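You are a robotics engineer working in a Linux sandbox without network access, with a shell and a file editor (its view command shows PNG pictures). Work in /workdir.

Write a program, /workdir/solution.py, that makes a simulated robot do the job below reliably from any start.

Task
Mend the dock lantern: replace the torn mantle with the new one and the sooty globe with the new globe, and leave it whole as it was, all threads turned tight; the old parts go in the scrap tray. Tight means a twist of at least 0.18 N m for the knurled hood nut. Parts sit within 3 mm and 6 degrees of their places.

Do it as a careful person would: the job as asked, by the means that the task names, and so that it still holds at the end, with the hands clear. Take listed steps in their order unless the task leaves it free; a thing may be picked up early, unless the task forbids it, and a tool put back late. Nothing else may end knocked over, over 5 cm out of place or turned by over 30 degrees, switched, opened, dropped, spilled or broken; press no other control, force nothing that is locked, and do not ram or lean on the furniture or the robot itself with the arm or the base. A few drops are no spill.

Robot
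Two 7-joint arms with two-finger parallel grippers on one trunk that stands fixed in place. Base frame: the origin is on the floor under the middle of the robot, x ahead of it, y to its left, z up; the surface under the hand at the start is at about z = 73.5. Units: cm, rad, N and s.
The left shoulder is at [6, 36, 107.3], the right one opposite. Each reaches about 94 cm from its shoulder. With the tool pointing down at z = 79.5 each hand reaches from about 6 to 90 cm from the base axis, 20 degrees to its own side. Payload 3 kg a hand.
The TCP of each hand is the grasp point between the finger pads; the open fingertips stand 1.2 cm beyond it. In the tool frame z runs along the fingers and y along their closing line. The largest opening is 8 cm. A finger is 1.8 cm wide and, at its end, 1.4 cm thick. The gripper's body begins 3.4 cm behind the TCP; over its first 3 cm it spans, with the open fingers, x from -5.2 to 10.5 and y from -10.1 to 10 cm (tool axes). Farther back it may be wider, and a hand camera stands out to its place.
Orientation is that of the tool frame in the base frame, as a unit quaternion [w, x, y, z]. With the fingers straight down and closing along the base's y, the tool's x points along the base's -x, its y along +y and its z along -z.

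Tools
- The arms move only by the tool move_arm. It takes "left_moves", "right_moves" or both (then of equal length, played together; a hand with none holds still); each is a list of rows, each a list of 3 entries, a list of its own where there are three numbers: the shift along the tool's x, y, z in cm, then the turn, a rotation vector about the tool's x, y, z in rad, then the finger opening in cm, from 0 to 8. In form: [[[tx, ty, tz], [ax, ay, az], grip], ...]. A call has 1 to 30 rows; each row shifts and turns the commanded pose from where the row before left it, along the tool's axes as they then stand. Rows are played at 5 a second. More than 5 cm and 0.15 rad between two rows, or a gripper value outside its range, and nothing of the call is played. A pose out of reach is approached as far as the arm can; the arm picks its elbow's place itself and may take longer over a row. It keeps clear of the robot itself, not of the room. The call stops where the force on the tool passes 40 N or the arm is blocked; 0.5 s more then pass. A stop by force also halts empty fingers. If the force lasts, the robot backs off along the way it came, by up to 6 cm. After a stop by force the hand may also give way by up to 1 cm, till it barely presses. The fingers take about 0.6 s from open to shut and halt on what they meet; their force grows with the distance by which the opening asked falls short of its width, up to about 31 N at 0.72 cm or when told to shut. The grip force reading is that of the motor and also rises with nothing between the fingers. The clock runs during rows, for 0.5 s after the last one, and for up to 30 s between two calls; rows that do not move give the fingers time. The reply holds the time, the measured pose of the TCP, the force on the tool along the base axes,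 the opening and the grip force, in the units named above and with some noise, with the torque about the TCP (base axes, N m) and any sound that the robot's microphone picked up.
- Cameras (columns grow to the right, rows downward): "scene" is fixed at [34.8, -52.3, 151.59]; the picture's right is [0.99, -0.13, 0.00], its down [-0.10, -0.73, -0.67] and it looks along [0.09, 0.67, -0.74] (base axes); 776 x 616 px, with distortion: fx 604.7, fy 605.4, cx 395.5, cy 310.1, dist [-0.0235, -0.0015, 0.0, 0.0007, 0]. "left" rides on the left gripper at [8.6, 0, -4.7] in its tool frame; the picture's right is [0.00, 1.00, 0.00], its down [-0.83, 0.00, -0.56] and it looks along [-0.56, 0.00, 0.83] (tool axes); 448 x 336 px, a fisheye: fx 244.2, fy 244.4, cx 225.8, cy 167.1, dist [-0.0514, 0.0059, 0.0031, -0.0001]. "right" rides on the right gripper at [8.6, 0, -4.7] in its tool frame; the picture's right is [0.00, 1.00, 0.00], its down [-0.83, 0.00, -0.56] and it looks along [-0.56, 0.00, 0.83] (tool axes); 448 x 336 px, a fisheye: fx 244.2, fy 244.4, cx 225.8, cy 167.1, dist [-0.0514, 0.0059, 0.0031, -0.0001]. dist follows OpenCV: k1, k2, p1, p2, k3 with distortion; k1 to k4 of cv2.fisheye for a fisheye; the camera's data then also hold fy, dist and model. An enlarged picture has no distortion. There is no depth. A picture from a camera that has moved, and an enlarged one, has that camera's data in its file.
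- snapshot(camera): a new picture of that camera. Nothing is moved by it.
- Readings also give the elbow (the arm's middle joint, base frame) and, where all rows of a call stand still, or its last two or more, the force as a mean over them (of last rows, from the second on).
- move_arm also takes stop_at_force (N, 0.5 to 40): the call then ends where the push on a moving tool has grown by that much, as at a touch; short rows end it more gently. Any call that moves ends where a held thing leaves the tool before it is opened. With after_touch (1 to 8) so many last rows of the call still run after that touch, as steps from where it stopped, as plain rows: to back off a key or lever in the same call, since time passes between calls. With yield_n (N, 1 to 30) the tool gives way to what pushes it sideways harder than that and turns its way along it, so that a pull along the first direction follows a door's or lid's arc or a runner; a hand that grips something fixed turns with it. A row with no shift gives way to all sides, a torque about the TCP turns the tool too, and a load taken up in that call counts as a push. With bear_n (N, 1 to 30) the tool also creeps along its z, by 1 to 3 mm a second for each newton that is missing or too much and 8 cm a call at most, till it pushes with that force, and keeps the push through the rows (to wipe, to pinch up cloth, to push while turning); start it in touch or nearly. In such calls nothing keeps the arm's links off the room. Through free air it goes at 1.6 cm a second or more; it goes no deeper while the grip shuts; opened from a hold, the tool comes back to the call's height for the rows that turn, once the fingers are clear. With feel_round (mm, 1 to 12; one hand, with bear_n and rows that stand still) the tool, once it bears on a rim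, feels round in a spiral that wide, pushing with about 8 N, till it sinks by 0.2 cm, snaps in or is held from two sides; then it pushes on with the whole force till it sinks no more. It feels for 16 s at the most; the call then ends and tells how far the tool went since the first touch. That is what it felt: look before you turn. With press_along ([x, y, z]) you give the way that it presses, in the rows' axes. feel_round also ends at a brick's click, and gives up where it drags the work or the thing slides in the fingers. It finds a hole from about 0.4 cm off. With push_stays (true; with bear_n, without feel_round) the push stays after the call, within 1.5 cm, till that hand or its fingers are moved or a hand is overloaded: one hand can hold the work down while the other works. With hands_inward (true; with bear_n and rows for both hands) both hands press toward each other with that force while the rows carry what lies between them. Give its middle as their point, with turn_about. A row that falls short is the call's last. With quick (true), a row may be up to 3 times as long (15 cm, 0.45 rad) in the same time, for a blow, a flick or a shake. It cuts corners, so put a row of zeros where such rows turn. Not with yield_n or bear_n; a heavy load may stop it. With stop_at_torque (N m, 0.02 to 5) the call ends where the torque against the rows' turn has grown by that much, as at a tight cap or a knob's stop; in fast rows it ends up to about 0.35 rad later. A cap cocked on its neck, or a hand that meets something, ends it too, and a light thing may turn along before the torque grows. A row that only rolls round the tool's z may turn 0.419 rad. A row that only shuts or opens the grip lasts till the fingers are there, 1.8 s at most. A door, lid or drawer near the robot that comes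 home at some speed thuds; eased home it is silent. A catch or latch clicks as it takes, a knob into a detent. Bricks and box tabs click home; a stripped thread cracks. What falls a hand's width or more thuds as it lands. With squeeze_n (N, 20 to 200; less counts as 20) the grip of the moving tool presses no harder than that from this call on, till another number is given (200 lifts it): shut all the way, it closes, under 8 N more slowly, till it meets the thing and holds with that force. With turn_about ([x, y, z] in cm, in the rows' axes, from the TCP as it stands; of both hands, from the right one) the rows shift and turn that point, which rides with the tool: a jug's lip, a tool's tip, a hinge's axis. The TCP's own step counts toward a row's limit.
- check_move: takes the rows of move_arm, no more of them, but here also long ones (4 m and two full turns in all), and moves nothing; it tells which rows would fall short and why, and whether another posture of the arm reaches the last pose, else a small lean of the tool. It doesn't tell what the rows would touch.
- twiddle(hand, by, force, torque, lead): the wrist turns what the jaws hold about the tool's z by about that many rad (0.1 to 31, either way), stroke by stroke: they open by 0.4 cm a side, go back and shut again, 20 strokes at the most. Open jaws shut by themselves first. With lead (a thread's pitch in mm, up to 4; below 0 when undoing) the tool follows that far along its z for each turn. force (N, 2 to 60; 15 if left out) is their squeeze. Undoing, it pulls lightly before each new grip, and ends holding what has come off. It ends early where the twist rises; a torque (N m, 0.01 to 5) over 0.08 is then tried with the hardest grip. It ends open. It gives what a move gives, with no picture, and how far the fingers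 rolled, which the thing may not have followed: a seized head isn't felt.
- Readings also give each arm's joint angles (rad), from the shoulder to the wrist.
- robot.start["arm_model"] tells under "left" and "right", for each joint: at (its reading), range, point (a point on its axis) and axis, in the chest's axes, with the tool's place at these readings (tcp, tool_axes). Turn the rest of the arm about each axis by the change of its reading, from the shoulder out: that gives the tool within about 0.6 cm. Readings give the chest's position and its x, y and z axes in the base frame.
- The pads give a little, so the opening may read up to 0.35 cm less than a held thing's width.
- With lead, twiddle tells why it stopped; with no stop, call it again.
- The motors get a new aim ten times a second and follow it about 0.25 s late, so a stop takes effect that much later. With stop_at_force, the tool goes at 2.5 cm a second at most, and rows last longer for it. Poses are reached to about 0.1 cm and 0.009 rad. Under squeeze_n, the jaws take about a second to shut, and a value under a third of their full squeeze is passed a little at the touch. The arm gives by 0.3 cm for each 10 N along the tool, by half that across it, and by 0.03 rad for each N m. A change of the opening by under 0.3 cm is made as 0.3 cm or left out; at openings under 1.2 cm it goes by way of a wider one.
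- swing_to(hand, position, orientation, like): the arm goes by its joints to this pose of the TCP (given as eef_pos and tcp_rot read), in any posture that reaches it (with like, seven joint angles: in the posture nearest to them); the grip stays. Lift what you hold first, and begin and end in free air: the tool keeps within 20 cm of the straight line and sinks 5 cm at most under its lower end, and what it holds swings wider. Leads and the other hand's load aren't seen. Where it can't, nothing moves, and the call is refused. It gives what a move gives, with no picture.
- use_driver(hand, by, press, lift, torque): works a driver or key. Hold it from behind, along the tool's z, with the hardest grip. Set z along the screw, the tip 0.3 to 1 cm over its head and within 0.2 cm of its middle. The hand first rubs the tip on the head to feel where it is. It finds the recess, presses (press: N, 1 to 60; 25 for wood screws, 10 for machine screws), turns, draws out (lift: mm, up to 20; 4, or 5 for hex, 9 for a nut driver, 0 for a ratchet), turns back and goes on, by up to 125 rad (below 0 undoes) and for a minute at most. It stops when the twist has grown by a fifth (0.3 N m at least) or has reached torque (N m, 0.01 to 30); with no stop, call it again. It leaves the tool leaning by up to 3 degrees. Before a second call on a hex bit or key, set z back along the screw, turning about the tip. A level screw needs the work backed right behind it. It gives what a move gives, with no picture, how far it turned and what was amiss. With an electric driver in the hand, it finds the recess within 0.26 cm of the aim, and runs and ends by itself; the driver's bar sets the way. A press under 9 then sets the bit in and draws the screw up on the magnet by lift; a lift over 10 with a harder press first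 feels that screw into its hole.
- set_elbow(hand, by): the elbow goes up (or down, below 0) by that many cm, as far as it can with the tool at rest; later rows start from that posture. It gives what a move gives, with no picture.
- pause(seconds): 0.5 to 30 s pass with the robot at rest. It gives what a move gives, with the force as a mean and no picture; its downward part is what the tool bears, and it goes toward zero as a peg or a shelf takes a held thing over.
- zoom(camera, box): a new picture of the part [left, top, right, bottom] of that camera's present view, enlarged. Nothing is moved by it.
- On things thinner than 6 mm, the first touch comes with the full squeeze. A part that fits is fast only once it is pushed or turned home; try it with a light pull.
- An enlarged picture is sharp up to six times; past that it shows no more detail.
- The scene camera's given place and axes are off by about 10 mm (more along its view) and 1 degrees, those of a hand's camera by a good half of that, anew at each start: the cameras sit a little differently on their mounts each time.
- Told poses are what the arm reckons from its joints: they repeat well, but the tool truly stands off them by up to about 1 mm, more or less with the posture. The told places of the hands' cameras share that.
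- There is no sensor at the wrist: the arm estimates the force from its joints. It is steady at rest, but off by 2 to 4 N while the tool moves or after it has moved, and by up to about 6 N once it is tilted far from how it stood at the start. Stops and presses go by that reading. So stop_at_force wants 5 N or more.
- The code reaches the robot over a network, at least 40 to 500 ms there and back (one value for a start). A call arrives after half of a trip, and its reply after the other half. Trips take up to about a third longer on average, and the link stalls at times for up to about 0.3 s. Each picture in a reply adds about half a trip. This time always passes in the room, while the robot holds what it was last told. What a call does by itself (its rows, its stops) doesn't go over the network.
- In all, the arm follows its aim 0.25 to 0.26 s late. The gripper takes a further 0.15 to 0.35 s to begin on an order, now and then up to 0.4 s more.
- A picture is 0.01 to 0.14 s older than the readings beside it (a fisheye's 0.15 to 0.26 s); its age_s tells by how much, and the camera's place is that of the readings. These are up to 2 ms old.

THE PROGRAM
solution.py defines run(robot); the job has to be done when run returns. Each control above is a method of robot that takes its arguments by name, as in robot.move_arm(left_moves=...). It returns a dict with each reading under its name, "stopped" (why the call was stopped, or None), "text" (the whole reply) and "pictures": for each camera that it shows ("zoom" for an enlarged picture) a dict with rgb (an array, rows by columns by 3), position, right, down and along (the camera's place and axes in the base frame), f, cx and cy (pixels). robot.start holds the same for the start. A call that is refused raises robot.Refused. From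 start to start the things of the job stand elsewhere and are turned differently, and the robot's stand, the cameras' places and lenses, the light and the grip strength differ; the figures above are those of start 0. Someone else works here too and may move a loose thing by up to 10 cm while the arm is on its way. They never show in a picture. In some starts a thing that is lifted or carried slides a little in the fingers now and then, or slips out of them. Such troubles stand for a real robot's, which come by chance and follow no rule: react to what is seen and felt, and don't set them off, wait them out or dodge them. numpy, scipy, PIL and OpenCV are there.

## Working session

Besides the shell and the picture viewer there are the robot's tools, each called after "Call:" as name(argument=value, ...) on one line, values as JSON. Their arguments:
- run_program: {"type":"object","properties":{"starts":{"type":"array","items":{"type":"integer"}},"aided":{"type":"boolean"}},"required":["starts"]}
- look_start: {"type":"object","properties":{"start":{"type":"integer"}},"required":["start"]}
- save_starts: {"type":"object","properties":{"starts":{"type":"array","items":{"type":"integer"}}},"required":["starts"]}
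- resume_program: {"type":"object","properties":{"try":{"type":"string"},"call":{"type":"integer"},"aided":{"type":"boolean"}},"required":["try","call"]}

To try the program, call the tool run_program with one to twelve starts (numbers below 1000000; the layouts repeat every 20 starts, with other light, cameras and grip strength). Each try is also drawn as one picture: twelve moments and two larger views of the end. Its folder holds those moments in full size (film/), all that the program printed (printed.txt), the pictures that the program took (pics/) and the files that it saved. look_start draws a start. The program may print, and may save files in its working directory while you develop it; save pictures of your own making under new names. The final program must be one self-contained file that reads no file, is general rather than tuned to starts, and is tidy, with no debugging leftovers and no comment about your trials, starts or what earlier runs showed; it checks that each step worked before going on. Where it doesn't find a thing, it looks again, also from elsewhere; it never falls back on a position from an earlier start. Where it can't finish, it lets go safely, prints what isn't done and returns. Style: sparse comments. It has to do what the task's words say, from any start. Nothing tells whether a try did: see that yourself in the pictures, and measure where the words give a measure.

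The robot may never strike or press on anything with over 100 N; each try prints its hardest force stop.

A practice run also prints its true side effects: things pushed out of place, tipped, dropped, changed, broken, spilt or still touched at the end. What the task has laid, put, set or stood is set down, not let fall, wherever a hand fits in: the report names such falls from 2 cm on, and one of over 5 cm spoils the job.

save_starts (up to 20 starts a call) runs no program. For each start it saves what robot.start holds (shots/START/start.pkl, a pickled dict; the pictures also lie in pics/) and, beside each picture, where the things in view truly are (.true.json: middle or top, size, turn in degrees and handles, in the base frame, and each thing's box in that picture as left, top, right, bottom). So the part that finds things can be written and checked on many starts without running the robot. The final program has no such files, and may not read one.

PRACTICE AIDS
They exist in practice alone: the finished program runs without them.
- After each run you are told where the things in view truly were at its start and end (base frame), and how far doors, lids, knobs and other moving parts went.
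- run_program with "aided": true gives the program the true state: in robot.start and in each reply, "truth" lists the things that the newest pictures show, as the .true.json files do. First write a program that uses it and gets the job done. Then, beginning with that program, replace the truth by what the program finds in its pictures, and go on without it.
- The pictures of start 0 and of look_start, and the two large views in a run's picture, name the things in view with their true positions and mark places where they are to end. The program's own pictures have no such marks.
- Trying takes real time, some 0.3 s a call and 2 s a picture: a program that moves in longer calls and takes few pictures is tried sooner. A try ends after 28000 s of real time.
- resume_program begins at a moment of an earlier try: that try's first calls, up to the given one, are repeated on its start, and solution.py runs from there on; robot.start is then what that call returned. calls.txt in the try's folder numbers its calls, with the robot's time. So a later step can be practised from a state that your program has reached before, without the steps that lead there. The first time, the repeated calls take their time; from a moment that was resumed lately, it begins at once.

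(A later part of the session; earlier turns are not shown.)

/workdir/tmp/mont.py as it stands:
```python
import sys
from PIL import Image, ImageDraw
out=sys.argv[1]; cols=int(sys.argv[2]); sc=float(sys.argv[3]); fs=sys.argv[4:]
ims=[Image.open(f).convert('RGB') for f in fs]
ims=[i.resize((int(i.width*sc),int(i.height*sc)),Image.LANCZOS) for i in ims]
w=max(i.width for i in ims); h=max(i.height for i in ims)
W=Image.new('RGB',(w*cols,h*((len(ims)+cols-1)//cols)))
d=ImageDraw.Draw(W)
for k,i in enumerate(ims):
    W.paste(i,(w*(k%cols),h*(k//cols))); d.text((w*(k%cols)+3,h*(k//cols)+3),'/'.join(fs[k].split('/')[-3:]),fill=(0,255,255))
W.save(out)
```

View /workdir/start0/pics/000_scene.png

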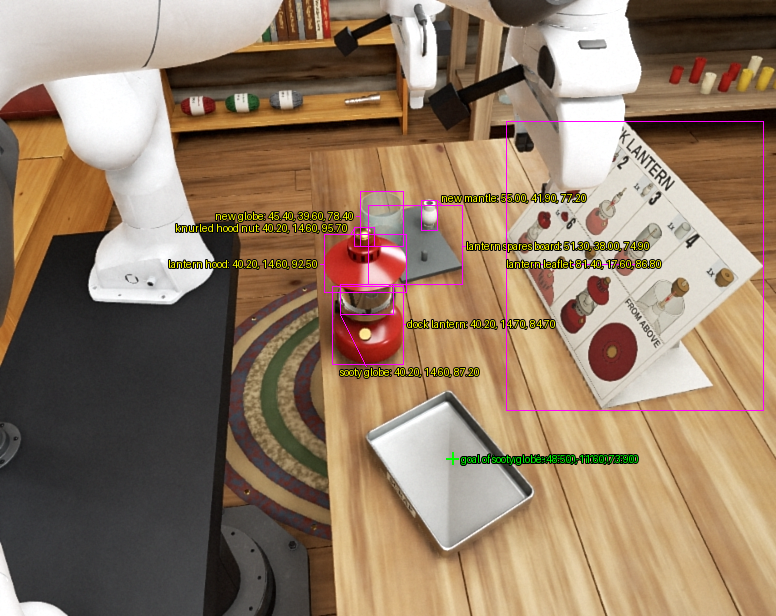

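View /workdir/tmp/m.png

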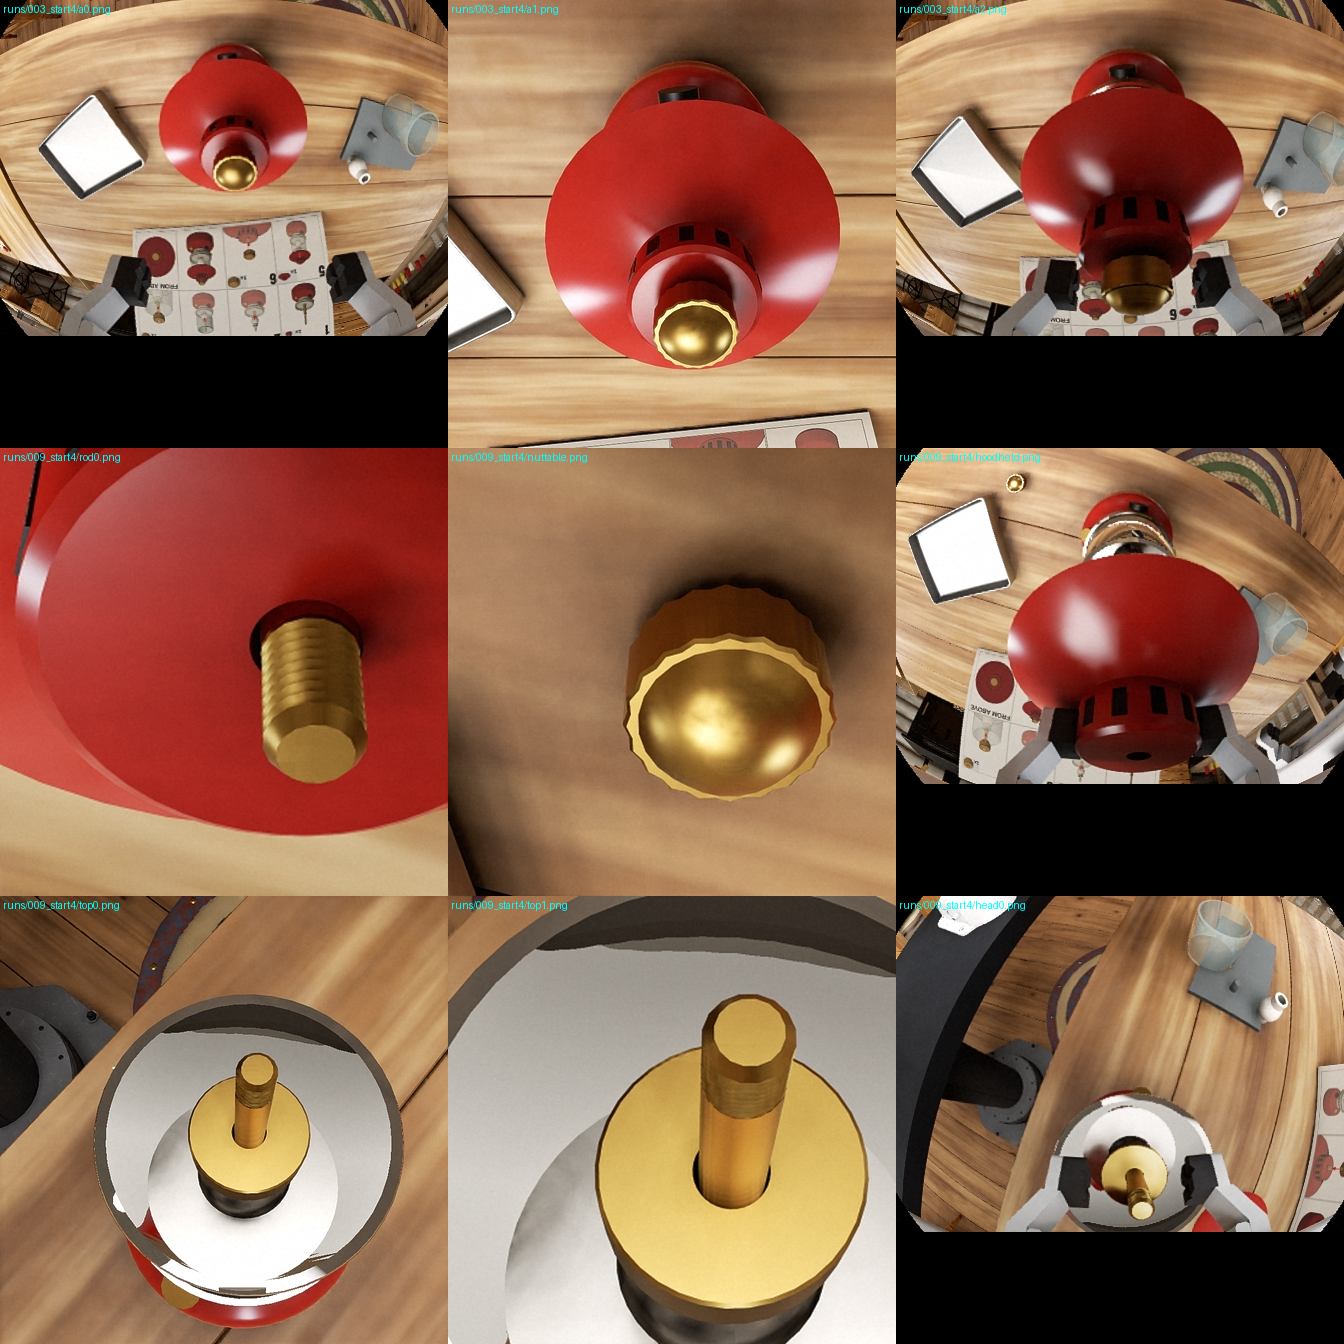

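View /workdir/tmp/m2.png

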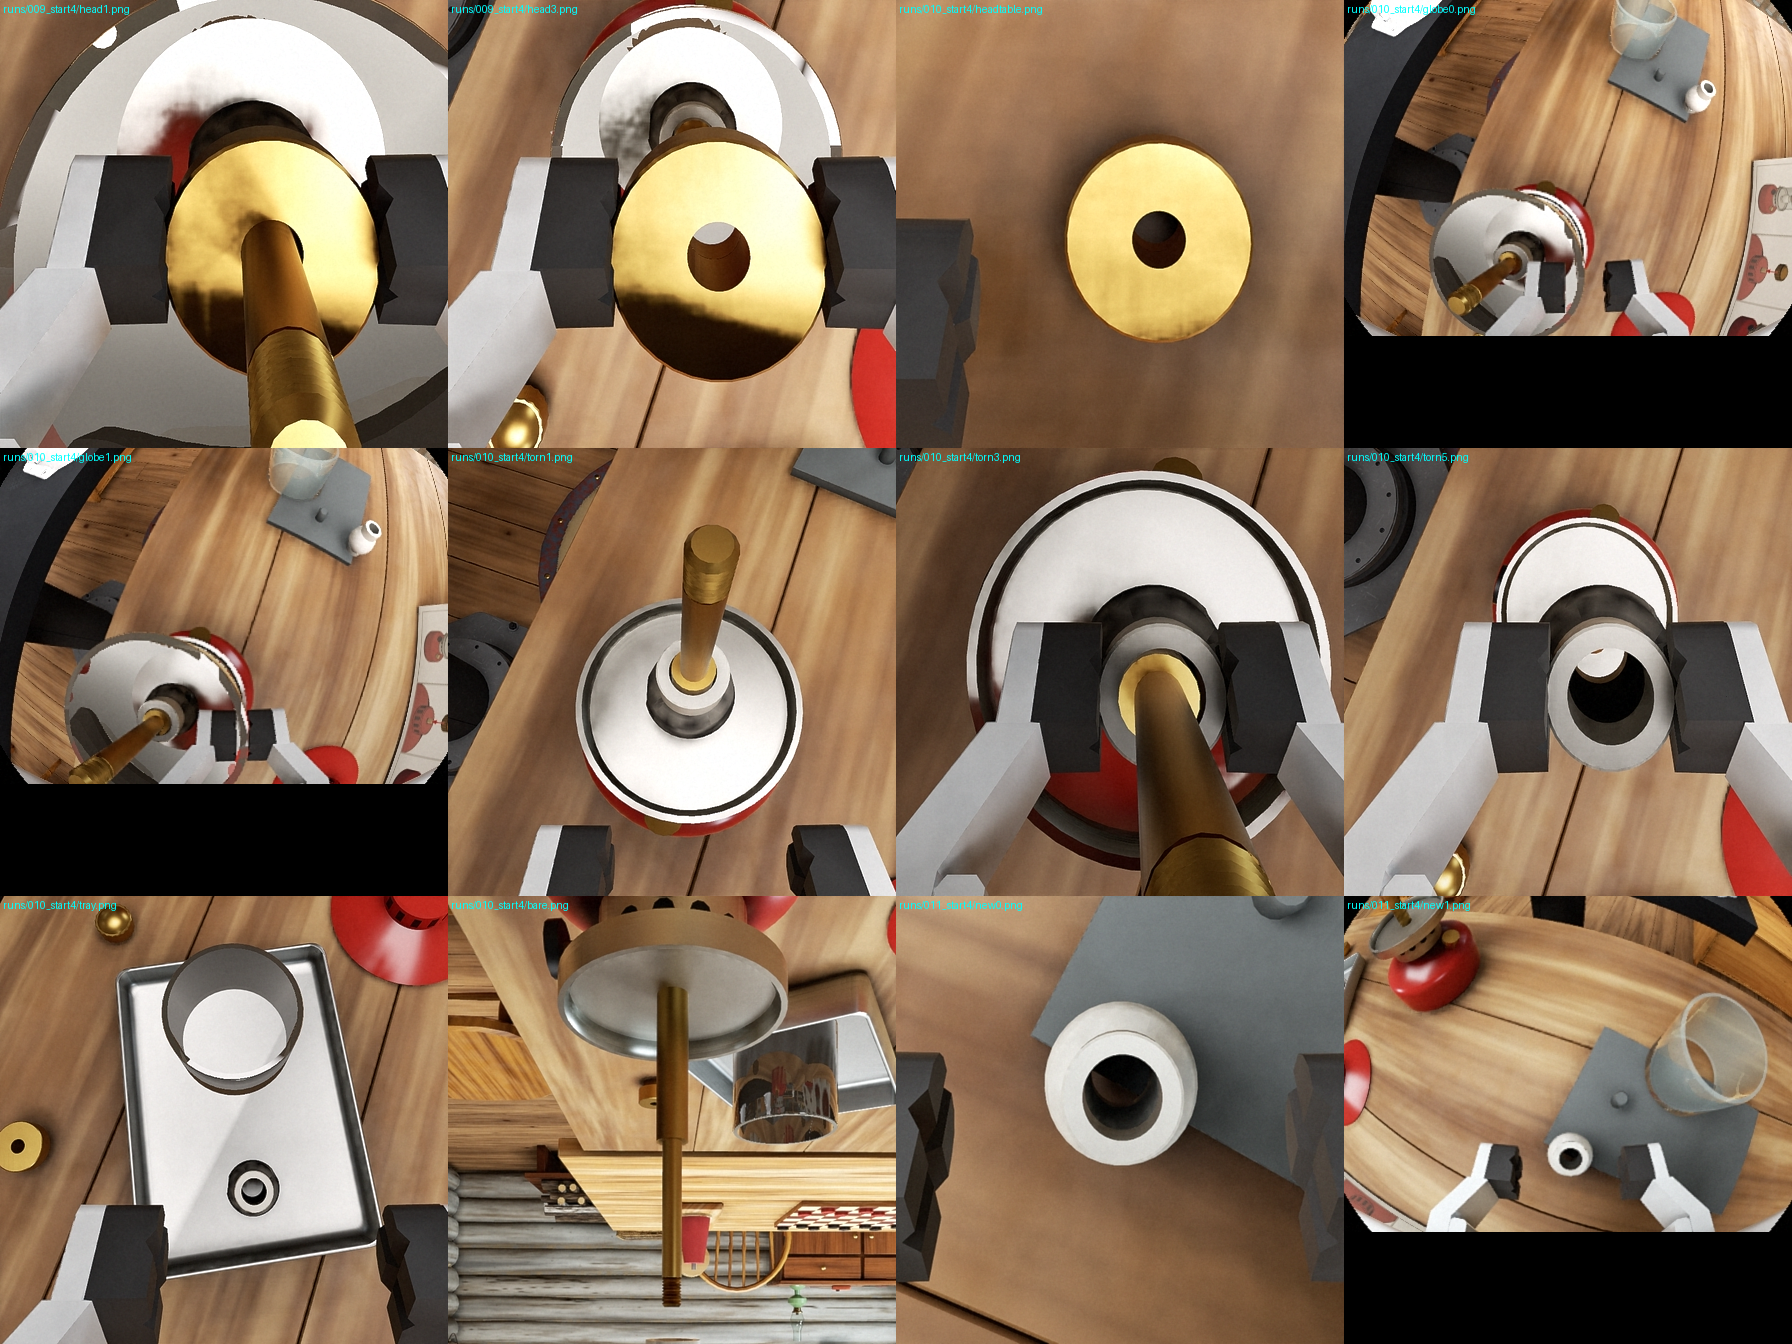

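View /workdir/tmp/m3.png

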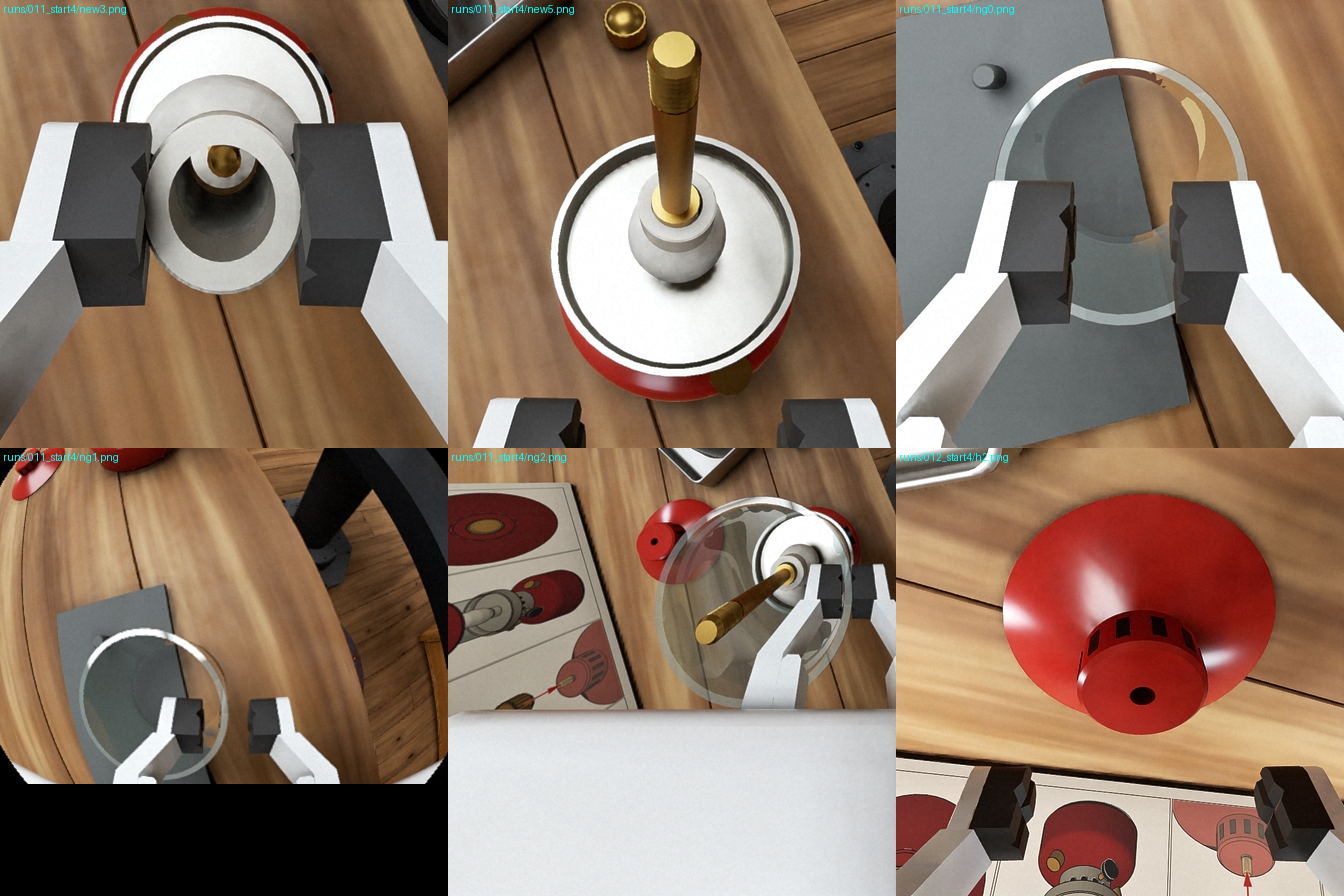

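```bash
cd /workdir && cat > tmp/lay.py <<'E'
import json,glob,pickle,numpy as np
T={}
for s in range(20):
    d={}
    for f in glob.glob(f'shots/{s}/pics/*.true.json'):
        j=json.load(open(f))
        L=j if isinstance(j,list) else j.get('things',j)
        for t in L: d[t['name']]=t
    T[s]=d
    st=pickle.load(open(f'shots/{s}/start.pkl','rb'))
    def g(n):
        t=d.get(n)
        if not t: return '   -   '
        c=t.get('centre') or t.get('top')
        return '(%.0f,%.0f,%.1f y%.0f%s)'%(c[0],c[1],c[2],t['yaw'],' t%.0f'%t['tilt'] if t.get('tilt') else '')
    print(s,'L',g('dock lantern'),'tray',g('scrap tray'),'brd',g('lantern spares board'),'M',g('new mantle'),'G',g('new globe'),'leaf',g('lantern leaflet'),'| l',np.round(st['left_eef_pos']),'r',np.round(st['right_eef_pos']),np.round(st['chest position'],1))
pickle.dump(T,open('tmp/truth.pkl','wb'))
print(T[1]['new mantle'],T[1]['new globe'],T[1].keys())
E
python tmp/lay.py; python tmp/mont.py tmp/m.png 5 0.8 shots/{0..19}/pics/000_left.png;  python tmp/mont.py tmp/m2.png 5 0.8 shots/{0..19}/pics/000_right.png
```

```text
0 L (40,15,84.7 y-100) tray    -    brd (51,38,74.9 y-78) M (55,42,77.2 y49) G (45,40,78.4 y39) leaf (81,18,86.8 y-84) | l [ 49.  32. 109.] r [ 56.  -4. 118.] [ -0.   -0.  107.3]
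1 L (50,0,84.7 y-79) tray (64,-27,75.0 y-100) brd (62,27,74.9 y-95) M (73,16,75.0 y58 t99) G (55,34,78.2 y-8 t11) leaf    -    | l [ 59.  21. 111.] r [ 53. -28. 112.] [ -0.    0.  107.3]
2 L (41,4,84.7 y-86) tray    -    brd    -    M (42,28,77.2 y12) G (45,35,78.4 y62) leaf (76,19,86.8 y-88) | l [ 55.  24. 118.] r [ 55. -16. 119.] [ -0.    0.  107.3]
3 L (54,12,84.7 y-90) tray (53,-15,75.0 y-79) brd (56,36,74.9 y-78) M (44,27,75.0 y100 t99) G (53,41,78.4 y-139) leaf    -    | l [ 44.  27. 114.] r [ 56. -11. 118.] [ -0.   -0.  107.3]
4 L (50,4,84.7 y-83) tray (60,-22,75.0 y-63) brd (58,35,74.9 y-98) M (63,26,77.2 y35) G (53,34,78.4 y53) leaf (88,4,86.8 y-82) | l [ 63.  28. 110.] r [ 53. -15. 110.] [ -0.    0.  107.3]
5 L (39,12,84.7 y-100) tray (49,-20,75.0 y-81) brd    -    M (53,26,77.2 y-103) G (51,44,78.0 y-179 t8) leaf    -    | l [ 45.  32. 118.] r [ 41.  -5. 111.] [  0.    0.  107.3]
6 L (31,3,84.7 y-87) tray    -    brd (39,26,74.9 y-107) M (43,24,77.2 y174) G (47,33,78.1 y-66 t9) leaf (74,5,86.8 y-93) | l [ 52.  21. 111.] r [ 52. -19. 118.] [ -0.   -0.  107.3]
7 L (31,-4,84.7 y-100) tray (37,-30,75.0 y-55) brd (43,22,74.9 y-90) M (48,15,77.2 y110) G (40,33,78.2 y141 t11) leaf (74,-5,86.8 y-79) | l [ 56.  11. 110.] r [ 42. -33. 116.] [  0.    0.  107.3]
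8 L (57,5,84.7 y-97) tray (65,-22,75.0 y-120) brd    -    M (58,27,77.2 y-72) G (66,43,78.4 y7) leaf    -    | l [ 52.  20. 118.] r [ 54. -14. 114.] [ -0.   -0.  107.3]
9 L (43,1,84.7 y-92) tray (39,-29,75.0 y-107) brd (48,27,74.9 y-76) M (50,17,77.2 y72) G (47,36,78.4 y-100) leaf (79,6,86.8 y-92) | l [ 50.  13. 112.] r [ 63. -24. 108.] [ -0.    0.  107.3]
10 L (40,-2,84.7 y-113) tray (54,-39,75.0 y-97) brd (55,17,74.9 y-86) M (52,14,77.2 y81) G (52,23,78.4 y-171) leaf    -    | l [ 53.  16. 113.] r [ 47. -27. 112.] [  0.   -0.  107.3]
11 L (42,10,84.7 y-72) tray (42,-13,75.0 y-69) brd (47,38,74.9 y-122) M (48,35,77.2 y119) G (47,48,78.2 y3 t12) leaf    -    | l [ 45.  33. 115.] r [ 52. -11. 117.] [  0.   -0.  107.3]
12 L (52,9,84.7 y-104) tray (61,-16,75.0 y-113) brd (58,38,74.9 y-71) M (47,30,75.0 y114 t99) G (61,42,78.4 y-50) leaf    -    | l [ 55.  34. 118.] r [ 66. -18. 112.] [  0.    0.  107.3]
13 L (42,-10,84.7 y-92) tray    -    brd    -    M (50,17,77.2 y-118) G (44,30,78.2 y34 t11) leaf    -    | l [ 51.   8. 117.] r [ 52. -43. 119.] [  0.    0.  107.3]
14 L (37,-6,84.7 y-71) tray (44,-32,75.0 y-80) brd    -    M (48,24,77.2 y156) G (39,24,78.4 y-55) leaf (70,2,86.8 y-88) | l [ 61.   7. 119.] r [ 56. -37. 115.] [  0.   -0.  107.3]
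15 L (46,1,84.7 y-104) tray (49,-30,75.0 y-104) brd (58,30,74.9 y-98) M (44,24,75.0 y114 t99) G (53,33,78.4 y-85) leaf (89,8,86.8 y-85) | l [ 60.  21. 111.] r [ 59. -25. 116.] [  0.   -0.  107.3]
16 L (47,-1,84.7 y-87) tray (56,-25,75.0 y-57) brd (53,27,74.9 y-90) M (56,23,77.2 y96) G (51,36,78.4 y-52) leaf    -    | l [ 57.  18. 115.] r [ 48. -28. 114.] [  0.    0.  107.3]
17 L (45,4,84.7 y-81) tray    -    brd (61,22,74.9 y-88) M (59,20,77.2 y101) G (58,33,78.2 y54 t11) leaf    -    | l [ 56.  28. 118.] r [ 49. -17. 118.] [ -0.   -0.  107.3]
18 L (52,18,84.7 y-87) tray (63,-20,75.0 y-84) brd (62,42,74.9 y-114) M (56,43,77.2 y105) G (69,44,78.4 y158) leaf    -    | l [ 58.  32. 113.] r [ 60.  -6. 114.] [  0.   -0.  107.3]
19 L (45,-7,84.7 y-100) tray (51,-32,75.0 y-94) brd (57,18,74.9 y-87) M (61,11,77.2 y88) G (53,27,78.2 y-13 t11) leaf    -    | l [ 59.  16. 119.] r [ 55. -35. 118.] [  0.   -0.  107.3]
{'name': 'new mantle', 'centre': [73.3, 16.1, 75.0], 'size': [3.3, 3.3, 5.7], 'yaw': 58.0, 'tilt': 99, 'foot_top_z': [72.4, 77.6], 'box': [194, 127, 210, 156]} {'name': 'new globe', 'centre': [54.7, 33.9, 78.2], 'size': [8.2, 8.2, 8.0], 'yaw': -8.0, 'tilt': 11, 'foot_top_z': [73.4, 82.9], 'box': [274, 23, 342, 83]} dict_keys(['dock lantern', 'new mantle', 'new globe', 'lantern hood', 'knurled hood nut', 'sooty globe', 'dock scrap', 'lantern spares board', 'scrap tray'])
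```

View /workdir/tmp/m.png

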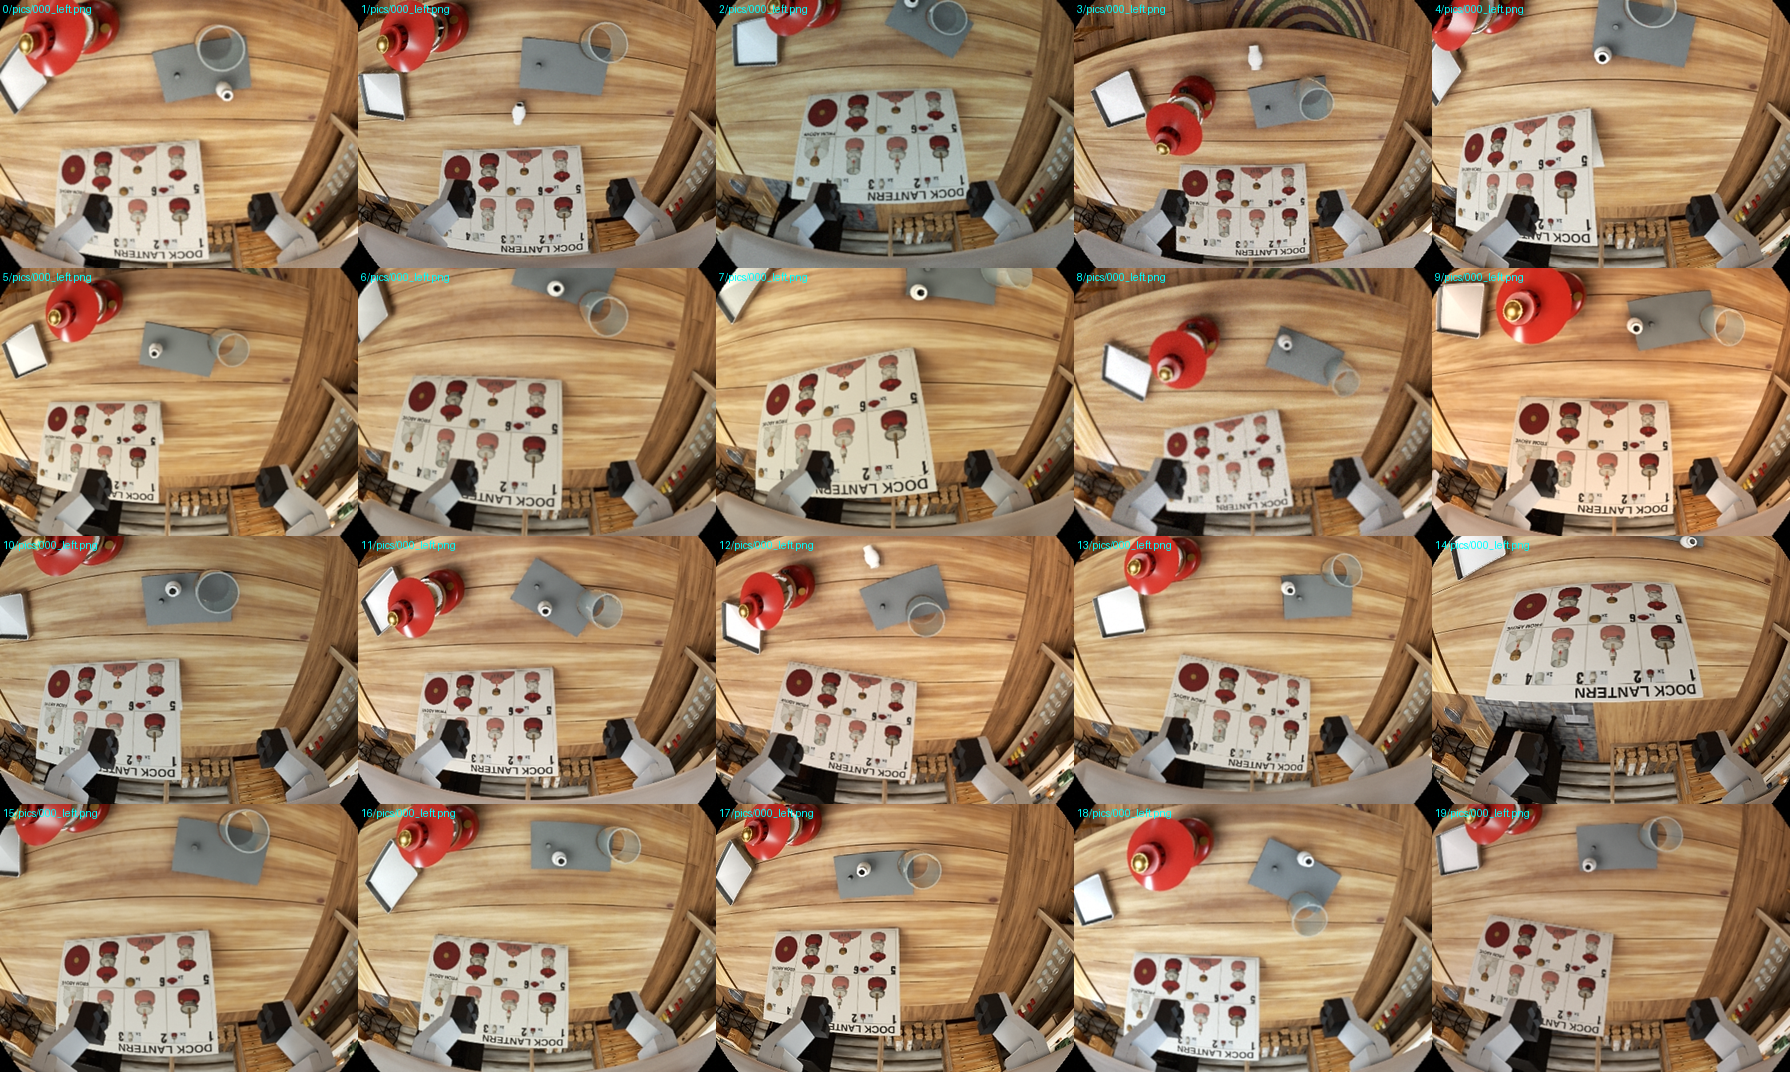

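```bash
cd /workdir && python - <<'E'
import pickle,numpy as np
st=pickle.load(open('shots/1/start.pkl','rb'))
for k,v in st.items():
    if k=='pictures':
        for c,p in v.items(): print(c,{a:(b.shape if a=='rgb' else b) for a,b in p.items()})
    elif k!='text': print(k,v)
d=pickle.load(open('runs/009_start4/top0.pkl','rb'))
print({a:(b.shape if a=='rgb' else b) for a,b in d.items()})
T=pickle.load(open('tmp/truth.pkl','rb'))
for s in (1,3,12,15): print(T[s]['new mantle'])
print(T[1]['dock scrap'],T[1]['scrap tray'],T[0]['lantern leaflet'])
E
cat runs/013_start4/printed.txt | cut -c1-250 | tail -22
```

```text
stopped None
clock 0.0
left_eef_pos [58.77, 20.89, 111.05]
left_tcp_rot [-0.001, 0.0, 1.0, 0.001]
left_contact_force [-0.2, -0.2, -0.2]
left_torque [0.01, -0.02, 0.0]
left_width 7.99
left_finger_force 0.0
left_joint angles [0.204, -0.023, 0.073, 1.993, 0.002, 1.173, 0.278]
left_elbow [13.18, 33.91, 139.11]
right_eef_pos [53.48, -28.44, 112.13]
right_tcp_rot [0.0, 0.0, 1.0, 0.0]
right_contact_force [0.1, 0.0, 0.0]
right_torque [0.01, 0.02, -0.01]
right_width 7.99
right_finger_force 0.0
right_joint angles [0.079, -0.236, 0.073, 2.201, 0.019, 1.176, 0.143]
right_elbow [6.59, -35.3, 139.88]
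chest position [-0.0, 0.0, 107.29]
chest axes [[1.0, 0.0, 0.0], [0.0, 1.0, 0.0], [0.0, 0.0, 1.0]]
scene {'position': array([  7.45,  84.86, 166.12]), 'right': array([-0.8471, -0.5314,  0.    ]), 'down': array([-0.3381,  0.5389, -0.7715]), 'along': array([ 0.41  , -0.6536, -0.6362]), 'f': 808.1, 'cx': 395.5, 'cy': 310.1, 'fy': 809.1, 'dist': array([-0.0235, -0.0015,  0.    ,  0.0007,  0.    ]), 'model': 'radial', 'age_s': 0.133, 'rgb': (616, 776, 3)}
right {'position': array([ 44.89, -28.43, 116.84]), 'right': array([ 0.0015,  1.    , -0.0013]), 'down': array([ 8.277e-01, -6.000e-04,  5.611e-01]), 'along': array([ 0.5611, -0.0019, -0.8277]), 'f': 244.2, 'cx': 225.8, 'cy': 167.1, 'fy': 244.4, 'dist': array([-0.0514,  0.0059,  0.0031, -0.0001]), 'model': 'fisheye', 'age_s': 0.243, 'rgb': (336, 448, 3)}
left {'position': array([ 50.2 ,  21.02, 115.78]), 'right': array([ 1.6e-03,  1.0e+00, -7.0e-04]), 'down': array([ 0.8283, -0.0009,  0.5603]), 'along': array([ 0.5603, -0.0014, -0.8283]), 'f': 244.2, 'cx': 225.8, 'cy': 167.1, 'fy': 244.4, 'dist': array([-0.0514,  0.0059,  0.0031, -0.0001]), 'model': 'fisheye', 'age_s': 0.213, 'rgb': (336, 448, 3)}
arm_model {'left': {'at': [0.2042, -0.02304, 0.07418, 1.99282, 0.00087, 1.17286, 0.27716], 'range': [[-2.86234, 2.86234], [-1.72788, 1.72788], [-2.86234, 2.86234], [0.10472, 3.03687], [-2.86234, 2.86234], [-0.57596, 3.12414], [-3.64774, 2.07694]], 'point': [[6.0, 36.0, 0.0], [6.0, 36.0, 0.0], [5.29, 36.15, 31.59], [13.22, 33.88, 31.78], [50.33, 23.29, 24.46], [50.33, 23.29, 24.46], [58.78, 20.89, 13.75]], 'axis': [[0.0, 0.0, -1.0], [0.2028, 0.9792, 0.0], [0.0225, -0.0047, -0.9997], [0.2748, 0.9615, 0.0017], [-0.8861, 0.2525, 0.3886], [0.2744, 0.9616, 0.0009], [0.0009, -0.0011, 1.0]], 'slides': [False, False, False, False, False, False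, False], 'tcp': [58.77, 20.9, 3.75], 'tool_axes': [[-1.0, 0.0008, 0.0009], [0.0008, 1.0, 0.0011], [-0.0009, 0.0011, -1.0]]}, 'right': {'at': [0.07802, -0.23597, 0.074, 2.20086, 0.01902, 1.17583, 0.14312], 'range': [[-2.86234, 2.86234], [-1.72788, 1.72788], [-2.86234, 2.86234], [0.10472, 3.03687], [-2.86234, 2.86234], [-0.57596, 3.12414], [-3.64774, 2.07694]], 'point': [[6.0, -36.0, 0.0], [6.0, -36.0, 0.0], [-1.36, -36.58, 30.72], [6.56, -35.34, 32.65], [44.77, -29.7, 25.5], [44.77, -29.7, 25.5], [53.48, -28.45, 14.8]], 'axis': [[0.0, 0.0, 1.0], [-0.0779, 0.997, 0.0], [-0.233, -0.0182, 0.9723], [-0.1493, 0.9886, -0.0173], [0.9138, 0.1313, -0.3845], [-0.1421, 0.9899, 0.0003], [0.0003, 0.0003, -1.0]], 'slides': [False, False, False, False, False, False, False], 'tcp': [53.49, -28.44, 4.8], 'tool_axes': [[-1.0, 0.0006, -0.0003], [0.0006, 1.0, 0.0003], [0.0003, 0.0003, -1.0]]}}
{'position': array([ 52.5 ,   0.82, 106.37]), 'right': array([ 0.7651,  0.6439, -0.0054]), 'down': array([ 0.6184, -0.737 , -0.2728]), 'along': array([-0.1796,  0.2053, -0.9621]), 'f': 589.9, 'cx': 223.2, 'cy': 227.0, 'age_s': 0.245, 'rgb': (448, 448, 3), 'cam': 'right', 'name': 'top0', 'tool': (array([53.65, -0.68, 96.75]), array([[-0.40828889,  0.76650224, -0.4957565 ],
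       [ 0.49376132,  0.64221891,  0.58630592],
       [ 0.767789  , -0.00540319, -0.64068   ]])), 'width': 6.15, 'poses': {'left': (array([49.61, 19.29, 99.99]), array([[-0.00252117,  0.999996  ,  0.00127856],
       [ 0.59085588,  0.00252117, -0.80677319],
       [-0.80677319, -0.00127856, -0.59085987]])), 'right': (array([53.65, -0.68, 96.75]), array([[-0.40828889,  0.76650224, -0.4957565 ],
       [ 0.49376132,  0.64221891,  0.58630592],
       [ 0.767789  , -0.00540319, -0.64068   ]]))}, 'truth': {'dock lantern': {'name': 'dock lantern', 'centre': [49.6, 4.2, 84.7], 'size': [11.7, 11.6, 22.4], 'yaw': -83.0, 'tilt': 0, 'foot_top_z': [73.5, 95.9]}, 'new mantle': {'name': 'new mantle', 'centre': [62.7, 26.4, 77.2], 'size': [3.3, 3.3, 5.7], 'yaw': 35.0, 'tilt': 0, 'foot_top_z': [74.4, 80.1]}, 'new globe': {'name': 'new globe', 'centre': [52.6, 34.3, 78.4], 'size': [8.2, 8.2, 8.0], 'yaw': 53.0, 'tilt': 0, 'foot_top_z': [74.4, 82.4]}, 'lantern hood': {'name': 'lantern hood', 'centre': [68.0, -4.1, 75.6], 'size': [12.2, 12.2, 4.2], 'yaw': -84.0, 'tilt': 0, 'foot_top_z': [73.5, 77.7]}, 'knurled hood nut': {'name': 'knurled hood nut', 'centre': [47.0, -13.0, 74.6], 'size': [2.8, 2.8, 2.2], 'yaw': -33.0, 'tilt': 0, 'foot_top_z': [73.5, 75.7]}, 'sooty globe': {'name': 'sooty globe', 'centre': [49.6, 4.1, 87.2], 'size': [8.2, 8.2, 8.0], 'yaw': -83.0, 'tilt': 0, 'foot_top_z': [83.2, 91.2]}, 'dock scrap': {'name': 'dock scrap', 'top': [60.6, -22.3, 73.9], 'size': [19.4, 14.4], 'yaw': -62.0}, 'scrap tray': {'name': 'scrap tray', 'centre': [60.6, -22.3, 75.0], 'size': [20.0, 15.0, 3.0], 'yaw': -62.0, 'tilt': 0, 'foot_top_z': [73.5, 76.5]}, 'lantern spares board': {'name': 'lantern spares board', 'centre': [58.0, 34.7, 74.9], 'size': [20.0, 12.0, 2.9], 'yaw': -98.0, 'tilt': 0, 'foot_top_z':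 [73.5, 76.4]}, 'lantern leaflet': {'name': 'lantern leaflet', 'centre': [88.4, 3.9, 86.8], 'size': [42.0, 19.3, 26.5], 'yaw': -82.0, 'tilt': 0, 'foot_top_z': [73.5, 100.0]}, 'torn mantle': {'name': 'torn mantle', 'centre': [49.6, 4.1, 86.0], 'size': [3.3, 3.3, 5.7], 'yaw': -83.0, 'tilt': 0, 'foot_top_z': [83.2, 88.9]}, 'burner head': {'name': 'burner head', 'centre': [49.6, 4.1, 90.3], 'size': [3.2, 3.2, 2.2], 'yaw': -83.0, 'tilt': 0, 'foot_top_z': [89.2, 91.3]}}}
{'name': 'new mantle', 'centre': [73.3, 16.1, 75.0], 'size': [3.3, 3.3, 5.7], 'yaw': 58.0, 'tilt': 99, 'foot_top_z': [72.4, 77.6], 'box': [194, 127, 210, 156]}
{'name': 'new mantle', 'centre': [44.1, 27.3, 75.0], 'size': [3.3, 3.3, 5.7], 'yaw': 100.0, 'tilt': 99, 'foot_top_z': [72.4, 77.6], 'box': [218, 57, 236, 88]}
{'name': 'new mantle', 'centre': [47.2, 30.0, 75.0], 'size': [3.3, 3.3, 5.7], 'yaw': 114.0, 'tilt': 99, 'foot_top_z': [72.4, 77.6], 'box': [182, 11, 207, 42]}
{'name': 'new mantle', 'centre': [43.7, 24.1, 75.0], 'size': [3.3, 3.3, 5.7], 'yaw': 114.0, 'tilt': 99, 'foot_top_z': [72.4, 77.6], 'box': [229, -40, 260, -6]}
{'name': 'dock scrap', 'top': [64.4, -26.8, 73.9], 'size': [19.4, 14.4], 'yaw': -100.0} {'name': 'scrap tray', 'centre': [64.4, -26.8, 75.0], 'size': [20.0, 15.0, 3.0], 'yaw': -100.0, 'tilt': 0, 'foot_top_z': [73.5, 76.5], 'box': [-7, 69, 72, 155]} {'name': 'lantern leaflet', 'centre': [81.4, 17.6, 86.8], 'size': [42.0, 19.3, 26.5], 'yaw': -84.0, 'tilt': 0, 'foot_top_z': [73.5, 100.0], 'box': [55, 174, 268, 331]}
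   T knurled hood nut [49.6, 4.1, 95.7] [2.8, 2.8, 2.2] 40.0 0 [94.6, 96.8]
{'name': 'knurled hood nut', 'centre': [49.6, 4.1, 95.7], 'size': [2.8, 2.8, 2.2], 'yaw': 40.0, 'tilt': 0, 'foot_top_z': [94.6, 96.8]}
[0.07, -0.21, -0.12]
[0.07, -0.33, -0.14]
  | clock: 450.9 ; right joints allow a turn about the tool's z of: [3.142, -3.142] | stopped None
 450.9 right [49.56, 4.18, 95.88] [0.003, 0.817, -0.577, 0.004] F [-0.6, -1.0, 1.2] T [0.15, 0.03, 0.4] w 2.67 30.9 q [0.368, 0.286, 0.398, 2.023, -0.155, 0.866, -1.059]
  | clock: 452.2 ; right joints allow a turn about the tool's z of: [3.142, -3.142] | stopped None
 452.2 right [49.56, 4.18, 95.88] [0.004, 0.8, -0.6, 0.004] F [-0.4, 0.7, 0.3] T [-0.19, -0.13, 0.36] w 2.7 30.7 q [0.374, 0.284, 0.391, 2.021, -0.152, 0.867, -1.004]
  | clock: 453.4 ; right joints allow a turn about the tool's z of: [3.142, -3.142] | stopped None
 453.4 right [49.56, 4.2, 95.87] [0.004, 0.779, -0.627, 0.003] F [-1.4, 1.3, 0.6] T [-0.23, -0.17, 0.21] w 2.73 30.7 q [0.382, 0.284, 0.382, 2.021, -0.148, 0.867, -0.937]
  | clock: 454.7 ; right joints allow a turn about the tool's z of: [2.967, -3.316] | stopped None
 454.7 right [49.56, 4.22, 95.87] [0.003, 0.76, -0.65, 0.003] F [-0.7, 1.3, 0.5] T [-0.07, -0.15, 0.22] w 2.73 31.5 q [0.389, 0.284, 0.375, 2.019, -0.145, 0.867, -0.881]
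  | clock: 456.0 ; right joints allow a turn about the tool's z of: [2.967, -3.316] | stopped None
 456.0 right [49.56, 4.21, 95.87] [0.004, 0.741, -0.672, 0.003] F [-1.2, 0.5, -0.3] T [-0.13, -0.21, 0.28] w 2.73 31.0 q [0.394, 0.284, 0.368, 2.019, -0.141, 0.867, -0.826]
  | clock: 457.2 ; right joints allow a turn about the tool's z of: [2.967, -3.316] | stopped None
 457.2 right [49.56, 4.2, 95.87] [0.004, 0.72, -0.694, 0.003] F [-1.9, 0.0, 0.2] T [-0.23, -0.31, 0.01] w 2.73 30.3 q [0.401, 0.283, 0.361, 2.019, -0.138, 0.867, -0.768]
  | clock: 458.5 ; right joints allow a turn about the tool's z of: [2.793, -3.491] | stopped None
 458.5 right [49.56, 4.21, 95.87] [-0.004, -0.698, 0.716, -0.003] F [-0.3, 0.4, 1.6] T [-0.03, -0.15, 0.06] w 2.7 30.8 q [0.408, 0.283, 0.354, 2.019, -0.134, 0.869, -0.705]
  | clock: 459.8 ; right joints allow a turn about the tool's z of: [2.793, -3.491] | stopped None
 459.8 right [49.57, 4.22, 95.87] [-0.004, -0.676, 0.737, -0.002] F [-0.8, 0.3, 0.9] T [0.05, -0.25, 0.0] w 2.7 31.1 q [0.415, 0.283, 0.347, 2.019, -0.133, 0.869, -0.649]
   T dock lantern [49.6, 4.2, 84.7] [11.7, 11.6, 22.4] -83.0 0 [73.5, 95.9]
   T knurled hood nut [49.6, 4.1, 95.7] [2.8, 2.8, 2.2] 35.0 0 [94.6, 96.8]
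```

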